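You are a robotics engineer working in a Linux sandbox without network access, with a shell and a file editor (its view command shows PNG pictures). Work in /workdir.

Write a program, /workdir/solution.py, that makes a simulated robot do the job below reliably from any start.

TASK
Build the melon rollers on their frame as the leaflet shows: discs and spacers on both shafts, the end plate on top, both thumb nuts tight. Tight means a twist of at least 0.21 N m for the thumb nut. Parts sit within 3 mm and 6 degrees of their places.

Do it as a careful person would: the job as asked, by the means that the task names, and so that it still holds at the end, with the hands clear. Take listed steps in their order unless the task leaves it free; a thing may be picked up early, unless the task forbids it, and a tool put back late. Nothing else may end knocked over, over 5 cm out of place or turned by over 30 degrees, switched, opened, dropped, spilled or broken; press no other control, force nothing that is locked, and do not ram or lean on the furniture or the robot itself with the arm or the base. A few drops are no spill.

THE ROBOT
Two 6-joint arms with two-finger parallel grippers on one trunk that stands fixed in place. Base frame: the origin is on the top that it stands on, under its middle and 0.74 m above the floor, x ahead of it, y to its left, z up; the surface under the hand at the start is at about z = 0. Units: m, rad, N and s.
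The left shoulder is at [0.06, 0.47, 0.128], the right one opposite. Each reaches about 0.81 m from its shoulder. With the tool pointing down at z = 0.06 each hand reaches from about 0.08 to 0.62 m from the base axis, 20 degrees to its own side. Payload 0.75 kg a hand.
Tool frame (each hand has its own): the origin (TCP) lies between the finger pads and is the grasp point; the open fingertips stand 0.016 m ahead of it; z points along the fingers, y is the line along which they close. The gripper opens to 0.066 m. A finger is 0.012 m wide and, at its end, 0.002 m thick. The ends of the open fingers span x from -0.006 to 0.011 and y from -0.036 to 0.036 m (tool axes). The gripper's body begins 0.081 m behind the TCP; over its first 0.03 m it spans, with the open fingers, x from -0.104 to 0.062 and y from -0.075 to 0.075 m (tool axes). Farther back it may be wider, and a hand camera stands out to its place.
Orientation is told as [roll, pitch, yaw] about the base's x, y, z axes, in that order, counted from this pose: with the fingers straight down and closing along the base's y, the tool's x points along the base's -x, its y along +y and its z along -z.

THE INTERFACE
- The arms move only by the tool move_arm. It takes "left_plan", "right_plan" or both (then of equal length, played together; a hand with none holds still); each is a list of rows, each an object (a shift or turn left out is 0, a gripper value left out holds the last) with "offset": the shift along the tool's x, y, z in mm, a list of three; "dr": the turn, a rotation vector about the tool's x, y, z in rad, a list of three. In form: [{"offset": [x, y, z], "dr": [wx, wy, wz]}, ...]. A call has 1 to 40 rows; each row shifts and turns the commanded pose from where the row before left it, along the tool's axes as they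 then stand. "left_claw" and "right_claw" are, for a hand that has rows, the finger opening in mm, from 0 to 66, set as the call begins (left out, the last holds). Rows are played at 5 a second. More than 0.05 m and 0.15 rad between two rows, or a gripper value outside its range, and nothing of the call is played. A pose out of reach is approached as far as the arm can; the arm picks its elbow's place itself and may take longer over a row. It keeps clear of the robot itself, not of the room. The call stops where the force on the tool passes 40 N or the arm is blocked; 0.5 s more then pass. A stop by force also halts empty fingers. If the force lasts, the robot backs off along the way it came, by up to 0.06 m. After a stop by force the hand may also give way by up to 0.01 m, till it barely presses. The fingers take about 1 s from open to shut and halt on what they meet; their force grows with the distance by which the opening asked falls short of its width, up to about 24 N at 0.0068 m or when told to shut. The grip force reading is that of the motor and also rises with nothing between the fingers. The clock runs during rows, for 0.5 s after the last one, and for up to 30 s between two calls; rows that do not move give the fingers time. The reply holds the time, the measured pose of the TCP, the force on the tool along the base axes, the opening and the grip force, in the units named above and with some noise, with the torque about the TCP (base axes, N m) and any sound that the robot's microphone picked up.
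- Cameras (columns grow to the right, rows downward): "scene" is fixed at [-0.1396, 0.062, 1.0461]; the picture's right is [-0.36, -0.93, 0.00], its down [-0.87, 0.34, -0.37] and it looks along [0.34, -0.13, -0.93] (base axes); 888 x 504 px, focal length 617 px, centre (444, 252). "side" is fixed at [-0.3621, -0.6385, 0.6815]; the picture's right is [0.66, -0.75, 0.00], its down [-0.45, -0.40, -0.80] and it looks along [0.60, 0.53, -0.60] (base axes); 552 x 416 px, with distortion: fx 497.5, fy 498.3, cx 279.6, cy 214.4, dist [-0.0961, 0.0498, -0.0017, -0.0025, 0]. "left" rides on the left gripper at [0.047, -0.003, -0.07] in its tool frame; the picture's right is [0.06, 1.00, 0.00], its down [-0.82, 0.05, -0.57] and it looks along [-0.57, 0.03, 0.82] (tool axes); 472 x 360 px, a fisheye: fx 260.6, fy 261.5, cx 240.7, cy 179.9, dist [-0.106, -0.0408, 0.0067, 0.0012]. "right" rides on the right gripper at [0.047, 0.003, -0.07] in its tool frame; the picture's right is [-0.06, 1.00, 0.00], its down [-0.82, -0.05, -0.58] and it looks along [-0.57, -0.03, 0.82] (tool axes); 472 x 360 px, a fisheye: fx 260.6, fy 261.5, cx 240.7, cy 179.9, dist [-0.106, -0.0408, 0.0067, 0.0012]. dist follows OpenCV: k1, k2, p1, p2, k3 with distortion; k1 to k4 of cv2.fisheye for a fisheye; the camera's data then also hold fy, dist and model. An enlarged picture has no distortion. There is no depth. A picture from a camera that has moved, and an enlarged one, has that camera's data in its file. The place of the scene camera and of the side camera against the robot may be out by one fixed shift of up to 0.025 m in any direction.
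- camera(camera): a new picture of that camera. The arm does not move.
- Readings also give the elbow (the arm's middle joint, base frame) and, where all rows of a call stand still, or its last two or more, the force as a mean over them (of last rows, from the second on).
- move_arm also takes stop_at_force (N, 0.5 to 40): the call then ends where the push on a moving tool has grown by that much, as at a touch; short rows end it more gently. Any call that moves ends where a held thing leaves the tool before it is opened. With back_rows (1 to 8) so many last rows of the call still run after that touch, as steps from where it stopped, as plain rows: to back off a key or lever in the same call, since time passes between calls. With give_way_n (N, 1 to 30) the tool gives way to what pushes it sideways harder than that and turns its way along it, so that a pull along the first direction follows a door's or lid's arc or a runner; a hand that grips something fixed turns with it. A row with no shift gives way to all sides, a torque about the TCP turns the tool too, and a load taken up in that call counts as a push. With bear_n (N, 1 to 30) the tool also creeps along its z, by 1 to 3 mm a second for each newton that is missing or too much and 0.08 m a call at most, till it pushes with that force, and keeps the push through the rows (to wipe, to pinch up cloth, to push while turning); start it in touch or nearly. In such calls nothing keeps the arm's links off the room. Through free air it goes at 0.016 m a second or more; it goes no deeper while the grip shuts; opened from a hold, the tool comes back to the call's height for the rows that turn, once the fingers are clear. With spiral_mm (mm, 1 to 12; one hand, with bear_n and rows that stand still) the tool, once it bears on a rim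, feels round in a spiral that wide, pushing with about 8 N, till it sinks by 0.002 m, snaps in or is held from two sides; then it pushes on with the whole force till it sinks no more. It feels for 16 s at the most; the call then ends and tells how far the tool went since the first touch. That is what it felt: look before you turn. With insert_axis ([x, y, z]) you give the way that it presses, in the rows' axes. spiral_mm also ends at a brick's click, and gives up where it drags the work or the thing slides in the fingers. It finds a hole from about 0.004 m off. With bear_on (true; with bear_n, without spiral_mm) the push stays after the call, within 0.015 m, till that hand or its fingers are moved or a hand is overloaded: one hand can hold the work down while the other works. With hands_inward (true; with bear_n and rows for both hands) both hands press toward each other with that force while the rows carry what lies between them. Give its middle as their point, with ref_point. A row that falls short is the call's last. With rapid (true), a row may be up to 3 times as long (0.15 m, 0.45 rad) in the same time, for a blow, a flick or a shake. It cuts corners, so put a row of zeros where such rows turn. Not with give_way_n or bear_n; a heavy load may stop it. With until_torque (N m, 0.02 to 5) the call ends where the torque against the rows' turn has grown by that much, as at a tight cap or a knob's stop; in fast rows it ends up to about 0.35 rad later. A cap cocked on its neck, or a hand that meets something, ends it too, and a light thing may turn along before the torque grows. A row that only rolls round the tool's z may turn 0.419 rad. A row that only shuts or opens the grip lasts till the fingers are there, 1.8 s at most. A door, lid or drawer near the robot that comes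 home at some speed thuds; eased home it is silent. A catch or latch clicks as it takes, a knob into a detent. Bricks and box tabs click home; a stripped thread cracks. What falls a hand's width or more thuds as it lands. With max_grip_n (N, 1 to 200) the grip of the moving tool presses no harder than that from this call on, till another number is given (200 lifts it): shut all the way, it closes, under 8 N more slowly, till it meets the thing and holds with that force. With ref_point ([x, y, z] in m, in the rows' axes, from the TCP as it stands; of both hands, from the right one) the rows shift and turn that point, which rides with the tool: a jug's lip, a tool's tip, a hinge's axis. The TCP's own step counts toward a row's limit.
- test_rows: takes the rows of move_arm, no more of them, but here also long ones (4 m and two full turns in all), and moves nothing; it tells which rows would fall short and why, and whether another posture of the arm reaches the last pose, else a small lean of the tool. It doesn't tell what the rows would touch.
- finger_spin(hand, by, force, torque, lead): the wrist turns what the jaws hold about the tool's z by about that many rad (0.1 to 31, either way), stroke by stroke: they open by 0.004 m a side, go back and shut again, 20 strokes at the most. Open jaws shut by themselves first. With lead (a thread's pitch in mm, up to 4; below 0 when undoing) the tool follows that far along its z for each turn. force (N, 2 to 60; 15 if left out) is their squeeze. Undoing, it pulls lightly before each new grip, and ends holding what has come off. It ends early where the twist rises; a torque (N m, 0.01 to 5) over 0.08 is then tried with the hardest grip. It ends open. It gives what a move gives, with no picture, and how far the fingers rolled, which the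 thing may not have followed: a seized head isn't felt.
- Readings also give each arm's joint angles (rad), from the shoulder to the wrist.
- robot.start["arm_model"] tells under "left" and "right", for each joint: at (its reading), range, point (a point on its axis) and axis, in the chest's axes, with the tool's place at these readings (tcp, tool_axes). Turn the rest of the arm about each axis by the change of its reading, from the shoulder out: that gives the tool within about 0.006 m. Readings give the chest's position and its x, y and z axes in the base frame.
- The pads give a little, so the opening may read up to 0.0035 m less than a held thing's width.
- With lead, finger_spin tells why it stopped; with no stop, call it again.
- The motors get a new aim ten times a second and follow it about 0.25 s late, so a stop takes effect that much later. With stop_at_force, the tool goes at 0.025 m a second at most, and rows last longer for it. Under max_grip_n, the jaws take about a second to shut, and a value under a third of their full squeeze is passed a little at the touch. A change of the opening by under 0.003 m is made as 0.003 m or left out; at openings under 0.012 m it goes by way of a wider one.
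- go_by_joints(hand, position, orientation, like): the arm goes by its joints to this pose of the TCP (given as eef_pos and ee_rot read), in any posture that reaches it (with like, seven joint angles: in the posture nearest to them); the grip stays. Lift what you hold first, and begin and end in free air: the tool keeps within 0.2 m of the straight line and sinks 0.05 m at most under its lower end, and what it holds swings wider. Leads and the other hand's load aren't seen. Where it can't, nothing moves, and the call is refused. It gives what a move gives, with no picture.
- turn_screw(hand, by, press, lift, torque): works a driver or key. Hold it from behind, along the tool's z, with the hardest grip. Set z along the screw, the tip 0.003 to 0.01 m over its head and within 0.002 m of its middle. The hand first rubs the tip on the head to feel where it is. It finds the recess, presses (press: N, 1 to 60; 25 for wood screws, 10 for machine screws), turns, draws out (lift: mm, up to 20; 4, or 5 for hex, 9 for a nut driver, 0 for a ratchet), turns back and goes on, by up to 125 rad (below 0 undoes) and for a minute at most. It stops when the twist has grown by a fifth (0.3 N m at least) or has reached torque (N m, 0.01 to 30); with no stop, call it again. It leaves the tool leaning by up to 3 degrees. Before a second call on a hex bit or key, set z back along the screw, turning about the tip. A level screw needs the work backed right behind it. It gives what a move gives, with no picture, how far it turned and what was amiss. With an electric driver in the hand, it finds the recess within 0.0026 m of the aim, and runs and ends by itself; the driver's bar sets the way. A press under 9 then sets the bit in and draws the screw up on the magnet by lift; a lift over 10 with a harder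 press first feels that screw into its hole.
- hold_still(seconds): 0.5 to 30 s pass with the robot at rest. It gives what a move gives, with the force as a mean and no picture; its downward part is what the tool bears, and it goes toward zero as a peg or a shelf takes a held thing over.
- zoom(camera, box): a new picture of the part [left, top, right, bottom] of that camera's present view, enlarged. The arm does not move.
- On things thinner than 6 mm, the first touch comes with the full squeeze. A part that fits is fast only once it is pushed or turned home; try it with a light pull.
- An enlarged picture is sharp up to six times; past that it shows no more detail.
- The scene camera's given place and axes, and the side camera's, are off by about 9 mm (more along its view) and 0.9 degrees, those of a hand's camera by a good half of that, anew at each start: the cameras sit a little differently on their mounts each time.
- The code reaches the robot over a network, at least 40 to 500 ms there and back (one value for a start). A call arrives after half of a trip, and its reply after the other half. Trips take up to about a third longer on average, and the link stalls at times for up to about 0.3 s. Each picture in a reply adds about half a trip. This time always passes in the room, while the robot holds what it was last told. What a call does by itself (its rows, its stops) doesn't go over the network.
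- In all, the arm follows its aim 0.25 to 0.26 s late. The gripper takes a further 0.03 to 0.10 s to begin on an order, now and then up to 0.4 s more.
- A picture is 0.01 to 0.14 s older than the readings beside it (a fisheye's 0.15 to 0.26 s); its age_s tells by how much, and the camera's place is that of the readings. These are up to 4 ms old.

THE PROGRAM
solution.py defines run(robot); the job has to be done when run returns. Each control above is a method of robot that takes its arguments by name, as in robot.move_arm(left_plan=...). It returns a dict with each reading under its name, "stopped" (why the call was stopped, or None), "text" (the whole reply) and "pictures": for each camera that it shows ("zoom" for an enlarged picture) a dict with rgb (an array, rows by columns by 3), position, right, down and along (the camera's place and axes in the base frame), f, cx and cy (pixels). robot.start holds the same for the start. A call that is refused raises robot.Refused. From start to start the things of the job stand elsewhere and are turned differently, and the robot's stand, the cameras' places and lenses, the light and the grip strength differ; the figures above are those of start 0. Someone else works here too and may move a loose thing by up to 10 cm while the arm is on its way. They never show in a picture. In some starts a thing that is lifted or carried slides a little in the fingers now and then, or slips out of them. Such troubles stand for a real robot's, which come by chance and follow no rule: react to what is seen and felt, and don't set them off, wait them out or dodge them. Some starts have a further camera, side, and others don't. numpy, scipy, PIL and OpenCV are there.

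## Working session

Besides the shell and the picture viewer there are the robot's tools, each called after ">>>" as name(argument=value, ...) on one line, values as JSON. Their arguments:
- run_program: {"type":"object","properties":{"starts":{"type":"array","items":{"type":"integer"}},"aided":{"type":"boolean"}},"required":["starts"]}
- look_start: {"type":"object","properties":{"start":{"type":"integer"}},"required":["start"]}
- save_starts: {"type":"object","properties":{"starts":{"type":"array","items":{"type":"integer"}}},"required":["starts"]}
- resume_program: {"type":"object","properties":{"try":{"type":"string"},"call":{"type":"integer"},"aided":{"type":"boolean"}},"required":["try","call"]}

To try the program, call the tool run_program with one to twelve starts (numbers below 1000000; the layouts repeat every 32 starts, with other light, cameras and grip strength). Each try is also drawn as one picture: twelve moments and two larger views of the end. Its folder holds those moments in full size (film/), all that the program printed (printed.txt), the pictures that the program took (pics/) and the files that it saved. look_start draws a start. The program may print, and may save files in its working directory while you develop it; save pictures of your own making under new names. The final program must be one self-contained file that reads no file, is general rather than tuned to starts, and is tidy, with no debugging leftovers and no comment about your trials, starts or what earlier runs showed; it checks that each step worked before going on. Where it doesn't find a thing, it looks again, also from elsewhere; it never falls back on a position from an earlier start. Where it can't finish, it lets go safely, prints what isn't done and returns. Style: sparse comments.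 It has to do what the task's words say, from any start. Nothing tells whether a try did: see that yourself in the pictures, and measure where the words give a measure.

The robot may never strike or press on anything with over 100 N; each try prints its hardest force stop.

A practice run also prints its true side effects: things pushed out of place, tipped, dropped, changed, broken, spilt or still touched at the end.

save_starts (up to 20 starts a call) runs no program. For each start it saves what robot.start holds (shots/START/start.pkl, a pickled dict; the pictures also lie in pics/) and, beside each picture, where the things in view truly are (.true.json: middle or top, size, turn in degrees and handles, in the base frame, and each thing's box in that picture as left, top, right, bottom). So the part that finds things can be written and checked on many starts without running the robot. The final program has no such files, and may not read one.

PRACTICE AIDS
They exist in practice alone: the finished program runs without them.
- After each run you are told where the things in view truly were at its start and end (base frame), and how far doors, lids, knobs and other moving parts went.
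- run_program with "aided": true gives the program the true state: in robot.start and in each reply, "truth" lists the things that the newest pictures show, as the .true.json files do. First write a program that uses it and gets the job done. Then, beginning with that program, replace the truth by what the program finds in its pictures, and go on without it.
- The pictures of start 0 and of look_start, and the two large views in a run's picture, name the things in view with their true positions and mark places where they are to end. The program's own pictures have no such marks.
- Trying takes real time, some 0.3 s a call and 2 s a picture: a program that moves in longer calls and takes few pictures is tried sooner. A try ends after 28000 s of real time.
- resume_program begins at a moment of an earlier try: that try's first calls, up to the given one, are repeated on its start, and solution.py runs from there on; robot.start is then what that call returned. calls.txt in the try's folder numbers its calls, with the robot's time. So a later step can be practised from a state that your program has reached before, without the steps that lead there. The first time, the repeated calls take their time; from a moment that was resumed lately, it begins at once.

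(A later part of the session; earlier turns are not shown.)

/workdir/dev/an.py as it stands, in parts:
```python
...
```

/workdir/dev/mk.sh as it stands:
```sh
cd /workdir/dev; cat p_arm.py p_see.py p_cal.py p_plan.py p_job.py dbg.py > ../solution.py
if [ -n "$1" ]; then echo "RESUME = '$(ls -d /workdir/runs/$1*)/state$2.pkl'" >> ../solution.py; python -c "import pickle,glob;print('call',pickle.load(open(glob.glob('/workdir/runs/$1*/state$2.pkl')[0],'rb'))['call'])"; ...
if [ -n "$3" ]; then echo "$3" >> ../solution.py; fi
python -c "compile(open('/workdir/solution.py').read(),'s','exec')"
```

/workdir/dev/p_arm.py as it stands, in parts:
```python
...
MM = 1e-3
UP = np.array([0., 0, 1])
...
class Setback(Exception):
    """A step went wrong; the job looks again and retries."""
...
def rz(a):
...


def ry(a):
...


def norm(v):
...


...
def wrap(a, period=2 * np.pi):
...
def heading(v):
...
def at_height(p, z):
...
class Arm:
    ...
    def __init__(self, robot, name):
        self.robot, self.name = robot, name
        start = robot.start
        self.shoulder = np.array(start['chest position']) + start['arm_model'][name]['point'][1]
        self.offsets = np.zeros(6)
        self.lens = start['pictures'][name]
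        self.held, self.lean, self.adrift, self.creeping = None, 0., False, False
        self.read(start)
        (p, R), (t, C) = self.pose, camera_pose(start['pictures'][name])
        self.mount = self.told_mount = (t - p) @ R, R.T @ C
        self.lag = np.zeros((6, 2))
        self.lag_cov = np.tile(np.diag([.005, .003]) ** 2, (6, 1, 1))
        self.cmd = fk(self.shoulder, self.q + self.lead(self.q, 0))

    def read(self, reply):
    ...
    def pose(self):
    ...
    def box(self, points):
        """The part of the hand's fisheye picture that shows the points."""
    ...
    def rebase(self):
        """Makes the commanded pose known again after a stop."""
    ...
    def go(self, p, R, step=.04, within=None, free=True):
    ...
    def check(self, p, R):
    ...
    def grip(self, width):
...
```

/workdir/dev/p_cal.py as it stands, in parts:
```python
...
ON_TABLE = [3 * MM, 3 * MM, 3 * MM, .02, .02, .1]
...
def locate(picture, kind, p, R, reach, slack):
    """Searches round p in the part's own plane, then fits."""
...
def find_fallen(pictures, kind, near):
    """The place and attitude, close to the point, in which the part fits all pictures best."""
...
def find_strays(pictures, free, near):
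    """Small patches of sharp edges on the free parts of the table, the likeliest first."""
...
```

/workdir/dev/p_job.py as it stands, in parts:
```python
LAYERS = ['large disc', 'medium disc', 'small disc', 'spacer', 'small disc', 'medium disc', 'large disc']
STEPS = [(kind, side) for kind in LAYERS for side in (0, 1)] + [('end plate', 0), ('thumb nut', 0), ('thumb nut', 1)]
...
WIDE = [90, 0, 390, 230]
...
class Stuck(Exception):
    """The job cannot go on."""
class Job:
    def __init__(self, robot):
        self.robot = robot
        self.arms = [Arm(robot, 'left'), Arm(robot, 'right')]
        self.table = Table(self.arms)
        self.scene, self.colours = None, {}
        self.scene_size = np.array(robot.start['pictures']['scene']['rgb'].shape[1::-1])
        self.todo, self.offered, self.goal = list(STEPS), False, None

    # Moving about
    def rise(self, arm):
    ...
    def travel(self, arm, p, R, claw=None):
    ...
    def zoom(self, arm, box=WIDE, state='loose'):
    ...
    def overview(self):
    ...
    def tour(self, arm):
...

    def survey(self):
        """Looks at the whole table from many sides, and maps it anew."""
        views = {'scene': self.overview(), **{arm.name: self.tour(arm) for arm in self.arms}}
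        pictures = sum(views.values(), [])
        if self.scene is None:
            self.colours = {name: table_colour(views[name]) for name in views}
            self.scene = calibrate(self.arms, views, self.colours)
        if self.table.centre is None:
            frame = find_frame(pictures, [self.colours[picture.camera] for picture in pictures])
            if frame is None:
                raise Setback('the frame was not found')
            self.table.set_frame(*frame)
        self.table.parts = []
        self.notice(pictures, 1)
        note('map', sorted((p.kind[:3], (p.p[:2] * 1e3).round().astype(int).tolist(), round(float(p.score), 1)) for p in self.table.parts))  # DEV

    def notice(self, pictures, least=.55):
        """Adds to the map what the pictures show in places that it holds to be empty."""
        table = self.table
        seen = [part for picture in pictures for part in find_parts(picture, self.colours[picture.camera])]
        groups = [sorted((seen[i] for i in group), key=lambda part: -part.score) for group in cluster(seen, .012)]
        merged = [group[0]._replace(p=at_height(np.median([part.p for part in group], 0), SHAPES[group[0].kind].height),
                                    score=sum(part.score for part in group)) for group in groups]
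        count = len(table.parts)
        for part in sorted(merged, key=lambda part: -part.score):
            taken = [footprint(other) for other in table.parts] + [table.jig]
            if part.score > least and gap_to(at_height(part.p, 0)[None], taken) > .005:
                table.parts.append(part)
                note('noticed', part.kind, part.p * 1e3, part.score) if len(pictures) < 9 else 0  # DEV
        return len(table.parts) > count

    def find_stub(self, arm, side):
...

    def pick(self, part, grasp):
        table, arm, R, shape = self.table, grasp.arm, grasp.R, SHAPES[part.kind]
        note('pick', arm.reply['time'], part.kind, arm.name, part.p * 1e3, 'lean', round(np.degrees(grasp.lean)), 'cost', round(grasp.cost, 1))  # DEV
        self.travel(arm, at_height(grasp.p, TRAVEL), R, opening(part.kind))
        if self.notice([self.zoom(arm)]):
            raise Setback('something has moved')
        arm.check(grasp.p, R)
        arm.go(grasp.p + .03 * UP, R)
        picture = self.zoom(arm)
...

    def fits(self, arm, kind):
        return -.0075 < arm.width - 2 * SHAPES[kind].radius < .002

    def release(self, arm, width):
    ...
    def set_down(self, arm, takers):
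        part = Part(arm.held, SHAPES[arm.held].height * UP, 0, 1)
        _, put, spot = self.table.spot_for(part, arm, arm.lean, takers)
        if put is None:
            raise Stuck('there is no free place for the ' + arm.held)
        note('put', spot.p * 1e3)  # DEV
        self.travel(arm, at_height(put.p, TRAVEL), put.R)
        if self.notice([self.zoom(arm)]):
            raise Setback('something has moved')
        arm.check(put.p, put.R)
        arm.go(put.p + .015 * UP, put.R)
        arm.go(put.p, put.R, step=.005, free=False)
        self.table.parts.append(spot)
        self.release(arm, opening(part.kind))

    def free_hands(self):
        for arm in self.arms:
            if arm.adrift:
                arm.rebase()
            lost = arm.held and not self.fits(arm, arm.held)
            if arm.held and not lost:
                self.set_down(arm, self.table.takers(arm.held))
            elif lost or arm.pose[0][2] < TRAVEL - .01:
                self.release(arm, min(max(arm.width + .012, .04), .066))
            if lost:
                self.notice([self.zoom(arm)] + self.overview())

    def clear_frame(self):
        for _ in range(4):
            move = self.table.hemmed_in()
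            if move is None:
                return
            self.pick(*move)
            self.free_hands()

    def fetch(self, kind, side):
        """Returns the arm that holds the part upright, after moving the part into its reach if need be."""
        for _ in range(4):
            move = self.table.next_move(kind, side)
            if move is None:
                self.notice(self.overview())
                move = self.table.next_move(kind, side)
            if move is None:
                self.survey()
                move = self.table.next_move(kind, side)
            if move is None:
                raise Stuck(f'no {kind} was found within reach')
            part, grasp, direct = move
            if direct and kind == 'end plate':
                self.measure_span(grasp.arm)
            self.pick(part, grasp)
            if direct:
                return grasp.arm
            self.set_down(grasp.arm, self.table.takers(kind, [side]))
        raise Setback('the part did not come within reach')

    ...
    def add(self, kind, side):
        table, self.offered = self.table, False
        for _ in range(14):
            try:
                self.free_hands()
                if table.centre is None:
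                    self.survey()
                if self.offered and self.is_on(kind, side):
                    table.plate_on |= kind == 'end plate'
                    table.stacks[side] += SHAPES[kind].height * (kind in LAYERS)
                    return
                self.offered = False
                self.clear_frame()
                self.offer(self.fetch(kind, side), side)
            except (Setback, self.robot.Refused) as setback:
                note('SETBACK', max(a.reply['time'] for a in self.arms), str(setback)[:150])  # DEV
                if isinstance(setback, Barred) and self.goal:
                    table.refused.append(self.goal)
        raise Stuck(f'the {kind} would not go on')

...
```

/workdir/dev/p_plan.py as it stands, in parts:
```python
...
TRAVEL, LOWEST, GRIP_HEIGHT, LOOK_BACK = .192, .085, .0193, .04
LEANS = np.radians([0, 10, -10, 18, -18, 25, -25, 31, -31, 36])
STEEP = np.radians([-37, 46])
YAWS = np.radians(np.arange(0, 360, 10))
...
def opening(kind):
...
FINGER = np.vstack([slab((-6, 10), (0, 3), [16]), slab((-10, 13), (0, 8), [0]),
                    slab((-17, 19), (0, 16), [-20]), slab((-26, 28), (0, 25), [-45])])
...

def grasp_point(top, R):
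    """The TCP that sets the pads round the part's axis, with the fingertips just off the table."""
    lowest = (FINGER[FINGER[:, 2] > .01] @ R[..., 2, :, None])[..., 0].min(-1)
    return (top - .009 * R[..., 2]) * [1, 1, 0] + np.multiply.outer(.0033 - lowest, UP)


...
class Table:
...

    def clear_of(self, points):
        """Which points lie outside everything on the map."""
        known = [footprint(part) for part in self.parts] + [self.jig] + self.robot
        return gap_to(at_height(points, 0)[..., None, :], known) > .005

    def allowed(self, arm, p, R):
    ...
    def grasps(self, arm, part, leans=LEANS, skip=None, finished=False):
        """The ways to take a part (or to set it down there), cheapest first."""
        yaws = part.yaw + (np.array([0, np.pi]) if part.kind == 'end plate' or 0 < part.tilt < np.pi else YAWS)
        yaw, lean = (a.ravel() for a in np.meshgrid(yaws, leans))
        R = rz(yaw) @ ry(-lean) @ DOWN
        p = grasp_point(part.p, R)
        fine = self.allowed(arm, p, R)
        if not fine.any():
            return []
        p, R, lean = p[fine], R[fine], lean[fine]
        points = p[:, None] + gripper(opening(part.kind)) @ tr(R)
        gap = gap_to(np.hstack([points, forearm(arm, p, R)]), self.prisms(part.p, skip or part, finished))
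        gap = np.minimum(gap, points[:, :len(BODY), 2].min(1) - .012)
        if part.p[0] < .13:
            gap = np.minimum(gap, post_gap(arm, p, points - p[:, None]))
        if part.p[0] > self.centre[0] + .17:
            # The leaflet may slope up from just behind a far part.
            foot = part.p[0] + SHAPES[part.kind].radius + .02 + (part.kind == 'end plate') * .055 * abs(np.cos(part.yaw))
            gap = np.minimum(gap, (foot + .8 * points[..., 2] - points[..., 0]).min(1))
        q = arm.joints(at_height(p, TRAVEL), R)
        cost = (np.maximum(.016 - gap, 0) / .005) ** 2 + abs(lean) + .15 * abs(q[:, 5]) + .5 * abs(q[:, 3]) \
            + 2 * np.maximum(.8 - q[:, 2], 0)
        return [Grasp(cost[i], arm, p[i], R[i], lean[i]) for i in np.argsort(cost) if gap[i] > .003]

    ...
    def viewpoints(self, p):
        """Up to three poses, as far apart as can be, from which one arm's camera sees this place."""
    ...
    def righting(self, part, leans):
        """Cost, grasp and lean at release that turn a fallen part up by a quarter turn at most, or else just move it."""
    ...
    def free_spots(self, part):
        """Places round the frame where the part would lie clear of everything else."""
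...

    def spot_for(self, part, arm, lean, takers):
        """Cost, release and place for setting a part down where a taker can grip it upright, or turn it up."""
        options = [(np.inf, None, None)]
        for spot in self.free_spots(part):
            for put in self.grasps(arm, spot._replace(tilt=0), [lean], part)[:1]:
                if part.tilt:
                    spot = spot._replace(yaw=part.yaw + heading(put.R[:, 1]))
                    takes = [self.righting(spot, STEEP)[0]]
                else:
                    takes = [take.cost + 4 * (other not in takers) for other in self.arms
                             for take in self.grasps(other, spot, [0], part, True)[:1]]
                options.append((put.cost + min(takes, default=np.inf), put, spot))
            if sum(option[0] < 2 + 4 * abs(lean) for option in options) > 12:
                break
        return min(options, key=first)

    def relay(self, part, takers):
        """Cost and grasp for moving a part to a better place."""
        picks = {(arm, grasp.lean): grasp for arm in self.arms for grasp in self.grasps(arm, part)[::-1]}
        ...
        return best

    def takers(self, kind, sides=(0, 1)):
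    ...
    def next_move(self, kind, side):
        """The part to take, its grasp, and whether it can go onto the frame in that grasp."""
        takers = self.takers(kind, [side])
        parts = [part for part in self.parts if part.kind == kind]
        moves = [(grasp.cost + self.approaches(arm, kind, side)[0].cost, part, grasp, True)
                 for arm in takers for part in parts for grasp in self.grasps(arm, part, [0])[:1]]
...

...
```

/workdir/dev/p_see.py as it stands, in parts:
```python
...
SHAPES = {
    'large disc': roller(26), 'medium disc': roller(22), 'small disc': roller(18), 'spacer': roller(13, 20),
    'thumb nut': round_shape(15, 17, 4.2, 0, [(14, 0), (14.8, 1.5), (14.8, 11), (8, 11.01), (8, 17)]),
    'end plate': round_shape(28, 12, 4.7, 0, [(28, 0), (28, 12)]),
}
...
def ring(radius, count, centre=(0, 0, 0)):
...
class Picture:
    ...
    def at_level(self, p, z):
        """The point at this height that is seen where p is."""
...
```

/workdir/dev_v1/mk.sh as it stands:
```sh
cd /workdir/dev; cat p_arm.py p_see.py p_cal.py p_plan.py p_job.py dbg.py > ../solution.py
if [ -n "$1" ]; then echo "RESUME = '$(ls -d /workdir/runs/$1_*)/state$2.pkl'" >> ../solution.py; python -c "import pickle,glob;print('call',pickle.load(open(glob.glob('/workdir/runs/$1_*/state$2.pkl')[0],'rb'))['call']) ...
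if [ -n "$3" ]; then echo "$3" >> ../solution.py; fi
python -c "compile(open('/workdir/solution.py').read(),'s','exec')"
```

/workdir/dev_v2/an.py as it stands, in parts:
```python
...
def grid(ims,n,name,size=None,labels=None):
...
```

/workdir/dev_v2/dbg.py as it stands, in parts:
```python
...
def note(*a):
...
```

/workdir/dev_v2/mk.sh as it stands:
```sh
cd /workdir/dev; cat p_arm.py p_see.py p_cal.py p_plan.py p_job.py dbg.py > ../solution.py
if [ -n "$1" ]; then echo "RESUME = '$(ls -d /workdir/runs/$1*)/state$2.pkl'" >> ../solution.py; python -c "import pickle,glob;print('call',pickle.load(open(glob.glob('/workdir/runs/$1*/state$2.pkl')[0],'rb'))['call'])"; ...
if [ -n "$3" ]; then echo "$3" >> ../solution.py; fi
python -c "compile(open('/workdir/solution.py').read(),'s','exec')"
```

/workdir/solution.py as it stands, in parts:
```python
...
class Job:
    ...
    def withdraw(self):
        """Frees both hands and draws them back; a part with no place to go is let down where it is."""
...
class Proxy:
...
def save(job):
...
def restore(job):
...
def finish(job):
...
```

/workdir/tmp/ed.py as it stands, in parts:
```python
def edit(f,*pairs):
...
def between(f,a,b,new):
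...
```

```bash
cd /workdir; cat dev/e12.py; cat tmp/ed.py; cat tmp/st.py; cat tmp/v.py; cat tmp/t23.py; cat dev/env.py; ls runs
```

```text
def tip(job, kind, skip=()):
    t = job.table
    opts = [(g.cost + t.spot_for(p, a, other, t.arms)[0], p, g, other) for p in t.parts if p.kind == kind and not any(p is s for s in skip) for a in job.arms for lean, other in (STEEP, STEEP[::-1]) for g in t.grasps(a, p, [lean])[:1]]
    if not opts: print('no way to tip', kind); return
    c, part, g, other = min(opts, key=first)
    job.pick(part, g); arm = g.arm
    arm.lean = other
    job.set_down(arm, t.arms)
    spot = t.parts[-1]
    print('tipped', kind, np.degrees(g.lean), spot.p * 1e3, round(c, 1))
    return arm, spot

def shoot(job, arm, spot):
    arm = min(job.arms, key=lambda a: norm(a.shoulder - spot.p))
    for yaw in (0, 2, -2):
        a = heading(spot.p - arm.shoulder)
        R = rz(a + yaw) @ DOWN
        if not reachable(arm, at_height(spot.p - .02 * R[:, 0], TRAVEL), R) or post_gap(arm, at_height(spot.p - .02 * R[:, 0], TRAVEL)[None], gripper(.066)[None] @ R.T)[0] < .005: continue
        job.travel(arm, at_height(spot.p - .02 * R[:, 0], TRAVEL), R, .066)
        job.zoom(arm); note('shot', arm.name, spot.kind, 'wide')
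        job.zoom(arm, arm.box(ring(.045, 8, spot.p)[0])); note('shot', arm.name, spot.kind, 'close')
    r = job.robot.zoom(camera='scene', box=[200, 50, 800, 450])
    note('truth', json.dumps([t for t in r['truth'] if t['tilt']]))

import json
def run(robot):
    robot = Proxy(robot); job = Job(robot); restore(job)
    done = []
    for kind in ('thumb nut', 'thumb nut', 'spacer', 'small disc', 'large disc'):
        try:
            r = tip(job, kind, done)
            if r: done.append(r[1]); shoot(job, *r)
        except Setback as e:
            print('setback', e); job.free_hands()
    job.overview()
    for arm in job.arms: job.tour(arm)
    save(job)
def edit(f,*pairs):
    s=open('/workdir/dev/'+f).read()
    for a,b in pairs:
        assert s.count(a)==1,(s.count(a),a)
        s=s.replace(a,b)
    open('/workdir/dev/'+f,'w').write(s)
def between(f,a,b,new):
    s=open('/workdir/dev/'+f).read(); i=s.index(a); j=s.index(b,i)
    open('/workdir/dev/'+f,'w').write(s[:i]+new+s[j:])
import sys,glob,re,collections,numpy as np
np.set_printoptions(linewidth=200,suppress=True,precision=2)
S=collections.defaultdict(list)
num=lambda s:[float(x) for x in re.findall(r'-?\d+\.?\d*',s)]
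for d in sorted(sum([glob.glob(f'runs/{a}_*') for a in sys.argv[1:]],[])):
    L=[l.strip().split(' ',2) for l in open(d+'/log.txt')]; kind='large disc'; seq=[['la',0]]; cur=None; bad=[]
    for c,tag,*r in L:
        r=r[0] if r else ''
        if tag=='STEP': kind=r.split("'")[1]; seq.append([kind[:2],0])
        if tag=='lower': seq[-1][1]+=1
        if tag=='stub': S['stub'+('P' if kind=='thumb nut' else '')].append((num(r)[-1],d[5:],c))
        if tag=='held': S['held '+kind[-4:]].append((num(r)[-1],d[5:],c))
        if tag=='close': S['close '+kind[-4:]].append((num(r)[-1],d[5:],c))
        if tag=='seated': S['seated '+kind[-4:]].append((num(r)[7],d[5:],c))
        if tag=='down': S['down'].append((-abs(num(r)[2]),d[5:],c))
        if tag=='grip': g=num(r)[1]
        if tag=='frame': S['frame'].append((round(num(r)[0],2),d[5:],c))
        if tag=='SETBACK': bad.append(c+':'+r[7:45])
    print(d[5:],'grip',g,' '.join(f'{n}' for k,n in seq),bad[:6])
for k,v in sorted(S.items()): v.sort(); print(k,len(v),'med',v[len(v)//2][0],[f'{a} {b[:3]}/{b[9:]}:{c}' for a,b,c in v[:4]])
exec(open('/workdir/dev/env.py').read())
job=job_of(sys.argv[1],-1); calls=list(map(int,sys.argv[2:]))
grid([pic_of(job,c).raw for c in calls],min(4,len(calls)),'tmp/a.png',(400,400) if len(calls)<4 else (340,340),calls)
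exec(open('/workdir/dev/env.py').read())
for run,drop in (('030_start33',[(.043,.302),(.102,.218),(.3805,.140),(.084,-.221)]),('028_start33',[(.272,-.16)])):
    job=job_of(run,-1); t=job.table; t.jig=Prism(*t.jig); t.robot=Table(job.arms).robot
    t.parts=[p for p in t.parts if min(norm(p.p[:2]-d) for d in drop)>.012]
    zs=[int(l.split()[0]) for l in open(job.dir+'/calls.txt') if l.split()[-1]=='zoom'][-28:]
    Ps=[pic_of(job,c,name='left' if i<16 else 'right') for i,c in enumerate(zs)]
    for P in Ps[:4]: P.t,P.R=job.scene
    for sub in (Ps,Ps[:4]):
        t0=time.time(); s=find_strays(sub,t.clear_of,np.r_[drop[0],0]); print((s[:6,:2]*1e3).round().tolist(),time.time()-t0)
rng=np.random.default_rng(0)
for run,k in (('026_start33',-1),('026_start27',-2),('026_start34',5),('026_start37',5)):
    job=job_of(run,k); t=job.table; t.jig=Prism(*t.jig); t.robot=Table(job.arms).robot; res=''
    for p in list(t.parts)[:4]:
      for _ in range(8):
        q=p._replace(kind='thumb nut',p=p.p+np.r_[rng.normal(0,.015,2),0],yaw=rng.uniform(0,6.28),tilt=np.pi/2); t.parts=[q if x is p else x for x in t.parts]; old=p; p=q
        g,lean=t.righting(q); v=t.viewpoints(q.p)
        if g is None: res+='X'
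        else:
            c,put,spot=t.spot_for(Part(q.kind,.017*UP,0,1),g.arm,lean,t.arms)
            res+=('m' if lean==g.lean else 'T')+('' if put else '!')
        res+=str(len(v)) if len(v)<3 else ''
        t.parts=[old if x is p else x for x in t.parts]; p=old
      res+=f' {p.p[:2].round(2)} '
    print(run,res)
import sys,os,pickle,glob,json,time
sys.path.insert(0,'/workdir/dev')
from an import load,grid,truth
def note(*a): print(*a)
for f in ('p_arm','p_see','p_cal','p_plan','p_job'):
    if os.path.exists(f'/workdir/dev/{f}.py'): exec(compile(open(f'/workdir/dev/{f}.py').read(),f,'exec'))
np.set_printoptions(linewidth=200,suppress=True,precision=2)
def overlay(P,items,size=400,pad=1.25):
    uv=np.vstack([P.drawn(*i)[1] for i in items]); c=(uv.min(0)+uv.max(0))/2; h=max((uv.max(0)-uv.min(0)).max()/2*pad,10); k=size/2/h
    M=np.array([[k,0,size/2-k*c[0]],[0,k,size/2-k*c[1]]]); im=cv2.warpAffine(P.rgb,M,(size,size),flags=cv2.INTER_CUBIC)
    im=np.clip(im*min(200/np.percentile(im,97),2.5),0,255).astype(np.uint8)
    for u in uv@M[:,:2].T+M[:,2]: cv2.circle(im,tuple(np.int32(u*16)),16,(255,0,255),-1,cv2.LINE_AA,4)
    return im
class Fake: pass
def job_of(run,k=0):
    d=glob.glob(f'/workdir/runs/{run}*')[0]; f=sorted(glob.glob(d+'/state*.pkl'))[k]
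    s=pickle.load(open(f,'rb')); r=Fake(); r.start=s['start']; job=Job(r); job.dir=d
    job.todo, job.scene, job.colours = s['todo'], s['scene'], s['colours']
    for a, e in zip(job.arms, s['arms']): a.__dict__.update(e)
    job.table.__dict__.update(s['table'], arms=job.arms, parts=[Part(*p) for p in s['table']['parts']])
    return job
def pic_of(job,call,state='loose',name=None):
    zs=[int(l.split()[0]) for l in open(job.dir+'/calls.txt') if l.split()[-1]=='zoom']; fs=sorted(glob.glob(job.dir+'/pics/*zoom.png'),key=lambda f:int(f.split('/')[-1].split('_')[0]))
    f=fs[zs.index(call)-len(zs)+len(fs)][:-4]; d=json.load(open(f+'.json')); d['rgb']=cv2.imread(f+'.png')[...,::-1].copy()
    d={k:(np.array(v) if isinstance(v,list) else v) for k,v in d.items()}
    P=Picture(d,'?',state)
    best=min(job.arms,key=lambda a:abs(a.joints_behind(P)[3]+a.offsets[3])) if name is None else job.arms[name=='right']; P.camera=best.name; P.arm=best; P.q=best.joints_behind(P); P.t,P.R=best.camera(P.q); P.raw=d['rgb']
    return P
def lines(job,tag): return [l.split() for l in open(job.dir+'/log.txt') if l.split()[1]==tag]
def arm_at(job,call): return [[w for w in l if w in ('left','right')][0] for l in lines(job,'pick') if int(l[0])<call][-1]
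002_start1
004_start0
005_start0
006_start0
006_start2
006_start6
007_start0
008_start0
009_start0
010_start0
011_start0
012_start0
013_start0
014_start0
015_start19
015_start22
015_start27
015_start4
015_start5
015_start8
016_start13
016_start19
016_start22
016_start27
016_start8
017_start0
018_start0
019_start0
019_start13
019_start27
019_start8
020_start8
021_start8
022_start1
022_start2
023_start1
023_start2
024_start1
025_start27
025_start33
025_start34
025_start35
025_start37
025_start8
026_start27
026_start33
026_start34
026_start35
026_start37
026_start8
027_start33
028_start33
029_start33
030_start33
```

```bash
cd /workdir; python tmp/st.py 026; grep -h " map " runs/026_*/log.txt | awk '{n=gsub(/\(/,"("); print n}'; cat tmp/t22.py; tail -30 runs/030_start33/log.txt | cut -c1-250
```

```text
026_start27 grip 33.1 2 2 2 2 2 3 2 2 2 3 3 2 2 3 1 2 1 []
026_start33 grip 21.9 2 2 2 2 2 2 3 2 2 2 3 2 2 2 1 1 1 ['154:he part is no longer there', '604:stopped in row 5 (left hand): the held', '1077:the nut does not draw tight']
026_start34 grip 33.0 3 2 6 2 2 2 2 2 2 2 2 2 2 2 1 1 1 []
026_start35 grip 27.8 2 2 2 7 2 2 2 4 2 2 2 2 2 3 1 1 1 ['90:he part is no longer there']
026_start37 grip 32.9 2 9 2 2 2 2 2 2 2 7 2 2 4 3 1 1 1 ['411:topped in row 5 (right hand): the held', '712:stopped in row 5 (right hand): the hel']
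026_start8 grip 32.9 4 2 2 2 3 2 2 2 2 2 2 2 2 3 1 9 ['197:he part is no longer there', '740:the shaft was not found', '743:something has moved', '748:stopped in row 5 (right hand): the for', '754:stopped in row 5 (right hand): the for', '760:stopped in row 5 (right hand): the for']
close  nut 15 med 0.69 ['0.56 026/33:670', '0.56 026/35:718', '0.61 026/8:682', '0.64 026/33:1242']
close acer 17 med 0.87 ['0.71 026/34:281', '0.72 026/8:305', '0.75 026/35:317', '0.75 026/35:340']
close disc 87 med 0.86 ['0.08 026/33:151', '0.11 026/35:87', '0.13 026/8:194', '0.71 026/34:220']
close late 13 med 0.87 ['0.72 026/37:681', '0.8 026/35:689', '0.85 026/37:732', '0.86 026/27:629']
down 90 med -0.7 ['-3.2 026/27:168', '-2.4 026/8:181', '-2.3 026/33:272', '-2.3 026/37:338']
frame 6 med 0.74 ['0.68 026/8:80', '0.72 026/37:80', '0.73 026/35:80', '0.74 026/34:80']
held  nut 11 med 0.61 ['0.49 026/34:840', '0.56 026/37:859', '0.57 026/27:830', '0.58 026/34:697']
held acer 12 med 0.77 ['0.66 026/34:291', '0.69 026/34:323', '0.7 026/8:371', '0.73 026/27:358']
held disc 72 med 0.8 ['0.66 026/34:634', '0.67 026/34:438', '0.67 026/35:506', '0.67 026/8:404']
held late 6 med 0.72 ['0.56 026/8:664', '0.62 026/27:665', '0.71 026/37:739', '0.72 026/33:655']
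seated  nut 21 med 0.6 ['0.55 026/34:920', '0.57 026/33:1235', '0.57 026/33:1606', '0.57 026/34:797']
seated acer 12 med 0.78 ['0.76 026/34:307', '0.77 026/27:376', '0.77 026/33:368', '0.77 026/8:353']
seated disc 72 med 0.87 ['0.43 026/34:398', '0.65 026/34:454', '0.75 026/34:245', '0.76 026/34:274']
seated late 6 med 0.6 ['0.52 026/8:675', '0.54 026/33:663', '0.59 026/34:682', '0.6 026/37:751']
stub 98 med 0.85 ['0.6 026/8:96', '0.63 026/8:649', '0.65 026/33:637', '0.65 026/34:656']
stubP 13 med 0.67 ['0.17 026/8:739', '0.26 026/8:740', '0.49 026/8:690', '0.59 026/35:829']
17
17
17
17
17
17
exec(open('/workdir/dev/env.py').read())
job=job_of('030_start33',-1); ims=[];lab=[]
exec(sys.argv[2]) if len(sys.argv)>2 else 0
L=[l for l in lines(job,'shot') if l[-1]==sys.argv[1]]
for k,at in enumerate([(.043,.302),(.102,.218),(.3805,.140),(.084,-.221)]):
    ls=L[3*k:3*k+3]; kind=' '.join(ls[0][3:-1]); Ps=[pic_of(job,int(l[0]),name=l[2]) for l in ls]; p=np.r_[at,0]
    spots=p+np.stack(np.mgrid[-14:15,-14:15,:1],-1).reshape(-1,3)*MM
    for sub in ([0,1,2],[0],[1],[2])[:4 if k<2 else 1]:
        t=time.time(); parts=find_fallen([Ps[i] for i in sub],kind,spots)
        best={}
        for q in parts[:30]: best.setdefault((round(np.degrees(q.tilt)),round(np.degrees(q.yaw)/60)*60),round(float(q.score),2))
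        b=parts[0]; print(sub,kind,(b.p-p)*1e3,round(np.degrees(b.yaw)),dict(list(best.items())[:6]),round(time.time()-t,1))
223 shot left small disc close
224 truth [{"name": "small disc", "centre": [0.377, 0.136, 0.017], "size": [0.036, 0.036, 0.017], "yaw": 160.0, "tilt": 90, "foot_top_z": [-0.005, 0.039]}, {"name": "thumb nut", "centre": [0.041, 0.304, 0.015], "size": [0.03, 0.03, 0.017], "yaw": -11
224 pick 452.5 large disc left [192.4 371.6  17. ] lean -37 cost 2.2
231 close [ 0.2  0.1 -0.2] 0.89
234 at [-0.5  0.1  0.6] [-0.5  0.3 -2. ]
235 grip 0.0478 20.6
236 put [  80. -220.   17.]
236 dip 21
239 creep [ 0.3  1.  -0.2]
248 shot right large disc wide
249 shot right large disc close
252 creep [ 0.2 -0.8 -0.3]
252 shot right large disc wide
253 shot right large disc close
256 shot right large disc wide
257 shot right large disc close
258 truth [{"name": "small disc", "centre": [0.377, 0.136, 0.017], "size": [0.036, 0.036, 0.017], "yaw": 160.0, "tilt": 90, "foot_top_z": [-0.005, 0.039]}, {"name": "large disc", "centre": [0.078, -0.224, 0.025], "size": [0.052, 0.052, 0.017], "yaw":
269 creep [ 1.1 -0.1  0.3]
272 creep [0.8 0.6 0.2]
275 creep [0.6 0.5 0.4]
278 creep [0.5 0.6 0. ]
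284 creep [0.3 0.5 0.1]
287 creep [0.5 1.  0. ]
299 creep [ 0.8 -0.5  0.4]
303 creep [-0.6 -0.3 -0.7]
309 creep [-0.2 -0.7  0.1]
312 creep [-0.5 -0.5  0.1]
324 creep [-0.5 -0.5 -0.4]
336 creep [ 0.6 -0.2 -0.3]
337 STEP 1 ('large disc', 1) 670.6
```

```bash
cd /workdir; cat > tmp/edit1.py <<'EOF'
exec(open('/workdir/tmp/ed.py').read())
edit('p_arm.py',
("        self.held, self.lean, self.adrift, self.creeping = None, 0., False, False\n",
 "        self.held, self.lean, self.axis = None, 0., None\n        self.adrift = self.creeping = False\n"))
edit('p_plan.py',
("or 0 < part.tilt < np.pi else YAWS)", "or .4 < part.tilt < 3 else YAWS)"),
("        p = grasp_point(part.p, R)\n        fine = self.allowed(arm, p, R)\n        if not fine.any():",
 "        p = grasp_point(part, R)\n        fine = self.allowed(arm, p, R)\n        if not fine.any():"),
('''def grasp_point(top, R):
    """The TCP that sets the pads round the part's axis, with the fingertips just off the table."""
    lowest = (FINGER[FINGER[:, 2] > .01] @ R[..., 2, :, None])[..., 0].min(-1)
    return (top - .009 * R[..., 2]) * [1, 1, 0] + np.multiply.outer(.0033 - lowest, UP)
''','''def grasp_point(part, R):
    """The TCP that sets the pads round the part's middle, with the fingertips just off the table."""
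    lowest = (FINGER[FINGER[:, 2] > .01] @ R[..., 2, :, None])[..., 0].min(-1)
    gap = max(.0033, SHAPES[part.kind].radius * np.sin(part.tilt) - .012)
    return (part.p - .009 * R[..., 2]) * [1, 1, 0] + np.multiply.outer(gap - lowest, UP)
'''),
("        parts = [part for part in self.parts if part.kind == kind]\n", "        parts = self.standing(kind)\n"),
("    def clear_of(self, points):", '''    def standing(self, kind):
        return [part for part in self.parts if part.kind == kind and not part.tilt]

    def clear_of(self, points):'''),
)
between('p_plan.py','    def spot_for(','    def relay(','''    def spot_for(self, part, arm, lean, takers, axis=None):
        """Cost, release and place for setting a part down where it can be taken again.

        For a part that had fallen over, the axis tells how it lies in the hand.
        """
        options = [(np.inf, None, None)]
        for spot in self.free_spots(part):
            for put in self.grasps(arm, spot, [lean], part)[:1 if axis is None else 13:4]:
                if axis is not None:
                    up = put.R @ axis
                    spot = spot._replace(yaw=heading(up), tilt=np.arctan2(norm(up[:2]), up[2]))
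                takes = [self.righting(spot, STEEP)[0]] if spot.tilt > .4 else \\
                    [take.cost + 4 * (other not in takers) for other in self.arms
                     for take in self.grasps(other, spot, [0], part, True)[:1]]
                options.append((put.cost + min(takes, default=np.inf), put, spot))
            if sum(option[0] < 2 + 4 * abs(lean) + 2 * spot.tilt for option in options) > 12:
                break
        return min(options, key=first)

''')
edit('p_job.py',
("        self.todo, self.offered, self.goal = list(STEPS), False, None\n",
 "        self.todo, self.offered, self.goal, self.astray = list(STEPS), False, None, None\n"),
('''        views = {'scene': self.overview(), **{arm.name: self.tour(arm) for arm in self.arms}}
        pictures''','''        views = self.look_round()
        pictures'''),
('''    def survey(self):
        """Looks at the whole table from many sides, and maps it anew."""
''','''    def look_round(self):
        return {'scene': self.overview(), **{arm.name: self.tour(arm) for arm in self.arms}}

    def views_of(self, p, close=False):
        pictures = []
        for way in self.table.viewpoints(p):
            self.travel(way.arm, way.p, way.R, .066)
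            pictures.append(self.zoom(way.arm, way.arm.box(ring(.045, 8, p)[0]) if close else WIDE))
        return pictures

    def survey(self):
        """Looks at the whole table from many sides, and maps it anew."""
'''),
("        return len(table.parts) > count\n", '''        return table.parts[count:]

    def missing(self, kind):
        return len(self.table.standing(kind)) < sum(step[0] == kind for step in self.todo)

    def search(self, kind, near):
        """Looks round the place, then over the whole table, and maps the part however it lies."""
        table, near = self.table, at_height(near, .015)
        for everywhere in (False, True):
            pictures = sum(self.look_round().values(), []) if everywhere else self.views_of(near) + self.overview()
            # A nut looks much the same upside down, so it is always examined.
            suspects = [part.p for part in self.notice(pictures) if kind == 'thumb nut' and 'disc' not in part.kind]
            if self.missing(kind) and kind != 'end plate':
                suspects += [p for p in find_strays(pictures, table.clear_of, near)[:8] if table.viewpoints(p)]
            for p in suspects[:4]:
                part = find_fallen(self.views_of(p, True), kind, p)
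                if part.score > .15:
                    table.parts = [other for other in table.parts if norm(other.p - part.p) > .012] + [part]
                    return
            if not self.missing(kind):
                return
'''),
)
between('p_job.py','    def pick(self, part, grasp):','    def fits(self','''    def close_up(self, arm, part):
        """Corrects the part's place on the map by a picture from just above it."""
        table, picture = self.table, self.zoom(arm)
        top, axes, score = locate(picture, part.kind, part.p, rz(part.yaw), 8 * MM, ON_TABLE)
        note('close', (top - part.p) * 1e3, round(score, 2))  # DEV
        table.remove(part)
        if score < .45:
            self.astray = part.kind, part.p
            self.rise(arm)
            self.notice([picture, self.zoom(arm)])
            raise Setback('the part is no longer there')
        seen = part._replace(p=picture.at_level(top, SHAPES[part.kind].height))
        if part.kind == 'end plate':
            seen = seen._replace(yaw=heading(axes[:, 0]))
        table.parts.append(seen)
        if norm(seen.p - part.p) > 6 * MM or abs(wrap(seen.yaw - part.yaw)) > .1:
            raise Setback('the part has shifted')
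        return seen

    def pick(self, part, grasp):
        arm, R = grasp.arm, grasp.R
        note('pick', arm.reply['time'], part.kind, arm.name, part.p * 1e3, 'lean', round(np.degrees(grasp.lean)), 'cost', round(grasp.cost, 1))  # DEV
        self.travel(arm, at_height(grasp.p, TRAVEL), R, opening(part.kind))
        if self.notice([self.zoom(arm)]):
            raise Setback('something has moved')
        arm.check(grasp.p, R)
        arm.go(grasp.p + .03 * UP, R)
        seen = part if part.tilt else self.close_up(arm, part)
        R = rz(seen.yaw - part.yaw) @ R
        p = grasp_point(seen, R)
        arm.go(p + .02 * UP, R, within=MM)
        arm.go(p, R, step=.008, within=MM)
        note('at', (arm.pose[0] - p) * 1e3, arm.force)  # DEV
        arm.grip(0)
        note('grip', arm.width, arm.reply[arm.name + '_grasp_force'])  # DEV
        if not self.fits(arm, part.kind):
            raise Setback('the fingers missed the part')
        self.table.remove(seen)
        arm.held, arm.lean = part.kind, grasp.lean
        arm.axis = R.T @ rz(part.yaw) @ ry(part.tilt) @ UP if part.tilt else None
        self.rise(arm)

''')
edit('p_plan.py',("    def standing(self, kind):","""    def remove(self, part):
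        self.parts = [other for other in self.parts if other is not part]

    def standing(self, kind):"""))
edit('p_job.py',
("self.table.spot_for(part, arm, arm.lean, takers)\n","self.table.spot_for(part, arm, arm.lean, takers, arm.axis)\n"),
)
between('p_job.py','    def free_hands(self):','    def clear_frame(self','''    def free_hands(self):
        for arm in self.arms:
            if arm.adrift:
                arm.rebase()
            if arm.held and self.fits(arm, arm.held):
                self.offered = False
                self.set_down(arm, self.table.takers(arm.held))
            elif arm.held or arm.pose[0][2] < TRAVEL - .01:
                self.astray = (arm.held, arm.pose[0]) if arm.held else self.astray
                self.release(arm, min(max(arm.width + .012, .04), .066))

    def recover(self, kind, near):
        """Brings a missing part back onto the map. One that lies on its side is stood up, and looked at again."""
        table, self.astray = self.table, (kind, near)
        for _ in range(8):
            for part in [part for part in table.parts if part.tilt]:
                table.remove(part)
                near = part.p
            if self.missing(kind):
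                self.search(kind, near)
            part = next((part for part in table.parts if part.tilt), None)
            if part is None:
                self.astray = None
                return
            _, grasp, lean = table.righting(part, np.r_[LEANS, STEEP])
            note('right', np.degrees([part.yaw, part.tilt, grasp.lean, lean]) if grasp else None)  # DEV
            if grasp is None:
                break
            self.pick(part, grasp)
            grasp.arm.lean = lean
            self.set_down(grasp.arm, table.takers(kind))
        raise Stuck(f'a fallen {kind} could not be stood up')

''')
edit('p_job.py',
('''                self.notice(self.overview())
                move = self.table.next_move(kind, side)
''','''                self.recover(kind, self.table.centre)
                move = self.table.next_move(kind, side)
'''),
('''                    table.stacks[side] += SHAPES[kind].height * (kind in LAYERS)
                    return
                self.offered = False
''','''                    table.stacks[side] += SHAPES[kind].height * (kind in LAYERS)
                    self.astray = None
                    return
                if self.offered or self.astray:
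                    self.recover(*self.astray or (kind, table.stubs[side]))
                if self.offered and self.missing(kind):
                    raise Stuck(f'the {kind} is neither on its shaft nor on the table')
                self.offered = False
'''))
EOF
python tmp/edit1.py; grep -n "grasp_point\|\.offered" dev/p_*.py
```

```text
dev/p_job.py:29:        self.todo, self.offered, self.goal, self.astray = list(STEPS), False, None, None
dev/p_job.py:249:        p = grasp_point(seen, R)
dev/p_job.py:290:                self.offered = False
dev/p_job.py:421:            self.offered = True
dev/p_job.py:425:                self.offered = False
dev/p_job.py:475:        table, self.offered = self.table, False
dev/p_job.py:481:                if self.offered and self.is_on(kind, side):
dev/p_job.py:486:                if self.offered or self.astray:
dev/p_job.py:488:                if self.offered and self.missing(kind):
dev/p_job.py:490:                self.offered = False
dev/p_plan.py:37:def grasp_point(part, R):
dev/p_plan.py:127:        p = grasp_point(part, R)
```

```bash
cd /workdir; cat > dev/e13.py <<'EOF'

import json
def tip(job, kind, skip=()):
    t = job.table
    opts = [(g.cost + t.spot_for(p, a, other, t.arms)[0], p, g, other) for p in t.parts if p.kind == kind and not any(p is s for s in skip) for a in job.arms for lean, other in (STEEP, STEEP[::-1]) for g in t.grasps(a, p, [lean])[:1]]
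    c, part, g, other = min(opts, key=first)
    job.pick(part, g); arm = g.arm
    arm.lean = other
    job.set_down(arm, t.arms)
    return t.parts.pop()
def tell(job, what):
    r = job.robot.zoom(camera='scene', box=[100, 20, 800, 480])
    note('truth', what, [(t['name'], t['centre'], t['tilt'], t['yaw']) for t in r['truth'] if t['tilt'] or 'nut' in t['name']])
def attempt(job, f):
    for _ in range(6):
        try:
            job.free_hands(); return f()
        except Setback as e:
            note('SETBACK', e)
            if isinstance(e, Barred): job.table.refused.append(job.goal)
def run(robot):
    robot = Proxy(robot); job = Job(robot); restore(job); t = job.table; kind = 'thumb nut'
    spot = tip(job, kind); tell(job, 'tipped')
    attempt(job, lambda: job.recover(kind, spot.p + [.03, .02, 0])); tell(job, 'recovered')
    spot = tip(job, kind); tell(job, 'tipped')
    for _ in range(3):
        job.search(kind, spot.p)
        part = t.parts[-1] = t.parts[-1]._replace(yaw=t.parts[-1].yaw + np.pi)
        _, g, lean = t.righting(part, np.r_[LEANS, STEEP]); turned = lean != g.lean
        job.pick(part, g); g.arm.lean = lean; job.set_down(g.arm, t.arms); spot = t.parts.pop(); tell(job, 'wrong way')
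        if turned: break
    attempt(job, lambda: job.recover(kind, spot.p + [.03, .02, 0])); tell(job, 'recovered')
    job.withdraw(); save(job); finish(job)
EOF
bash dev/mk.sh 026_start33 15; cat dev/e13.py >> solution.py
```

```text
call 663
```

>>> resume_program(try="026_start33", call=663, aided=true)

```text
start 33: the program crashed; ended at 1229 s after 56 calls; force stops 0; side effects: none; picture: runs/031_start33/film.png
truly, at the start (base frame, m): large disc middle [0.351, -0.216, 0.009], turned -160.0 degrees; large disc middle [0.098, 0.08, 0.009], turned 72.0 degrees; medium disc middle [0.147, -0.284, 0.009], turned -140.0 degrees; medium disc middle [0.428, 0.269, 0.009], turned 22.0 degrees; small disc middle [0.399, 0.06, 0.009], turned -180.0 degrees; small disc middle [0.254, -0.292, 0.009], turned 139.0 degrees; spacer sleeve middle [0.305, 0.281, 0.01], turned -53.0 degrees; spacer sleeve middle [0.209, 0.273, 0.01], turned -176.0 degrees; small disc middle [0.301, -0.09, 0.009], turned 78.0 degrees; small disc middle [0.171, -0.185, 0.009], turned -21.0 degrees; medium disc middle [0.11, 0.283, 0.009], turned -61.0 degrees; medium disc middle [0.211, -0.425, 0.009], turned -149.0 degrees; large disc middle [0.191, 0.37, 0.009], turned 23.0 degrees; large disc middle [0.355, -0.423, 0.009], turned 70.0 degrees; end plate middle [0.287, 0.156, 0.006], turned -94.0 degrees; thumb nut middle [0.447, -0.019, 0.009], turned 27.0 degrees
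truly, at the end (base frame, m): large disc middle [0.226, -0.093, 0.021], turned -135.0 degrees; large disc middle [0.225, -0.005, 0.125], turned 54.0 degrees; medium disc middle [0.225, -0.093, 0.037], turned -165.0 degrees; medium disc middle [0.225, -0.005, 0.037], turned 8.0 degrees; small disc middle [0.226, -0.005, 0.054], turned -175.0 degrees; small disc middle [0.226, -0.094, 0.054], turned 165.0 degrees; spacer sleeve middle [0.225, -0.005, 0.073], turned -124.0 degrees; spacer sleeve middle [0.225, -0.094, 0.073], turned 133.0 degrees; small disc middle [0.225, -0.006, 0.091], turned 97.0 degrees; small disc middle [0.225, -0.093, 0.091], turned -27.0 degrees; medium disc middle [0.225, -0.005, 0.108], turned -82.0 degrees; medium disc middle [0.225, -0.094, 0.108], turned -99.0 degrees; large disc middle [0.225, -0.005, 0.021], turned -46.0 degrees; large disc middle [0.225, -0.094, 0.125], turned 121.0 degrees; end plate middle [0.226, -0.049, 0.142], turned -90.0 degrees; thumb nut middle [0.331, -0.104, 0.015], turned -101.0 degrees
Traceback (most recent call last):
  File "solution.py", line 1512, in run
    attempt(job, lambda: job.recover(kind, spot.p + [.03, .02, 0])); tell(job, 'recovered')
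    ~~~~~~~^^^^^^^^^^^^^^^^^^^^^^^^^^^^^^^^^^^^^^^^^^^^^^^^^^^^^^^^
  File "solution.py", line 1505, in attempt
    job.free_hands(); return f()
                             ~^^
  File "solution.py", line 1512, in <lambda>
    attempt(job, lambda: job.recover(kind, spot.p + [.03, .02, 0])); tell(job, 'recovered')
                         ~~~~~~~~~~~^^^^^^^^^^^^^^^^^^^^^^^^^^^^^^
  File "solution.py", line 1233, in recover
    raise Stuck(f'a fallen {kind} could not be stood up')
<run_path>.Stuck: a fallen thumb nut could not be stood up
```

```bash
cd /workdir; grep -v creep runs/031_start33/log.txt | cut -c1-330; cat runs/031_start33/calls.txt | grep zoom | tail -20 | awk '{printf "%s ",$1}'
```

```text
663 pick 0.0 thumb nut right [451.6 -13.5  17. ] lean 46 cost 2.9
670 close [0.1 1.1 0.3] 0.64
674 at [ 0.3 -0.2 -1.7] [ 2.8  1.1 -1.9]
675 grip 0.0286 22.2
676 put [ 340. -100.   17.]
676 dip 16
685 truth tipped [('thumb nut', [0.331, -0.104, 0.015], 90, -101.0)]
685 dip 6
699 strays [(0.45, [336, -100]), (0.36, [482, 618]), (0.34, [666, 162]), (0.33, [26, 594]), (0.32, [-44, 544]), (0.29, [678, 108])]
708 fallen thumb nut [(0, (0.05, 0)), (90, (0.15, 348)), (41, (0.08, 348)), (180, (0.05, 0))] [ 339. -100.   17.]
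719 fallen thumb nut [(0, (0.1, 0)), (90, (0.16, 96)), (41, (0.12, 156)), (180, (0.08, 0))] [661. 165.  17.]
719 right None
644 655 663 666 670 679 685 688 691 694 696 697 698 699 702 705 708 713 716 719 
```

```bash
cd /workdir; cat > tmp/v2.py <<'EOF'
exec(open('/workdir/dev/env.py').read())
d=glob.glob(f'/workdir/runs/{sys.argv[1]}*')[0]; calls=list(map(int,sys.argv[2:]))
class J: dir=d
def raw(call):
    zs=[int(l.split()[0]) for l in open(d+'/calls.txt') if l.split()[-1]=='zoom']; fs=sorted(glob.glob(d+'/pics/*zoom.png'),key=lambda f:int(f.split('/')[-1].split('_')[0]))
    return cv2.imread(fs[zs.index(call)-len(zs)+len(fs)])[...,::-1].copy()
grid([raw(c) for c in calls],min(3,len(calls)),'tmp/a.png',(420,420),calls)
EOF
python tmp/v2.py 031 702 705 708 713 716 719
```

```text
(no output)
```

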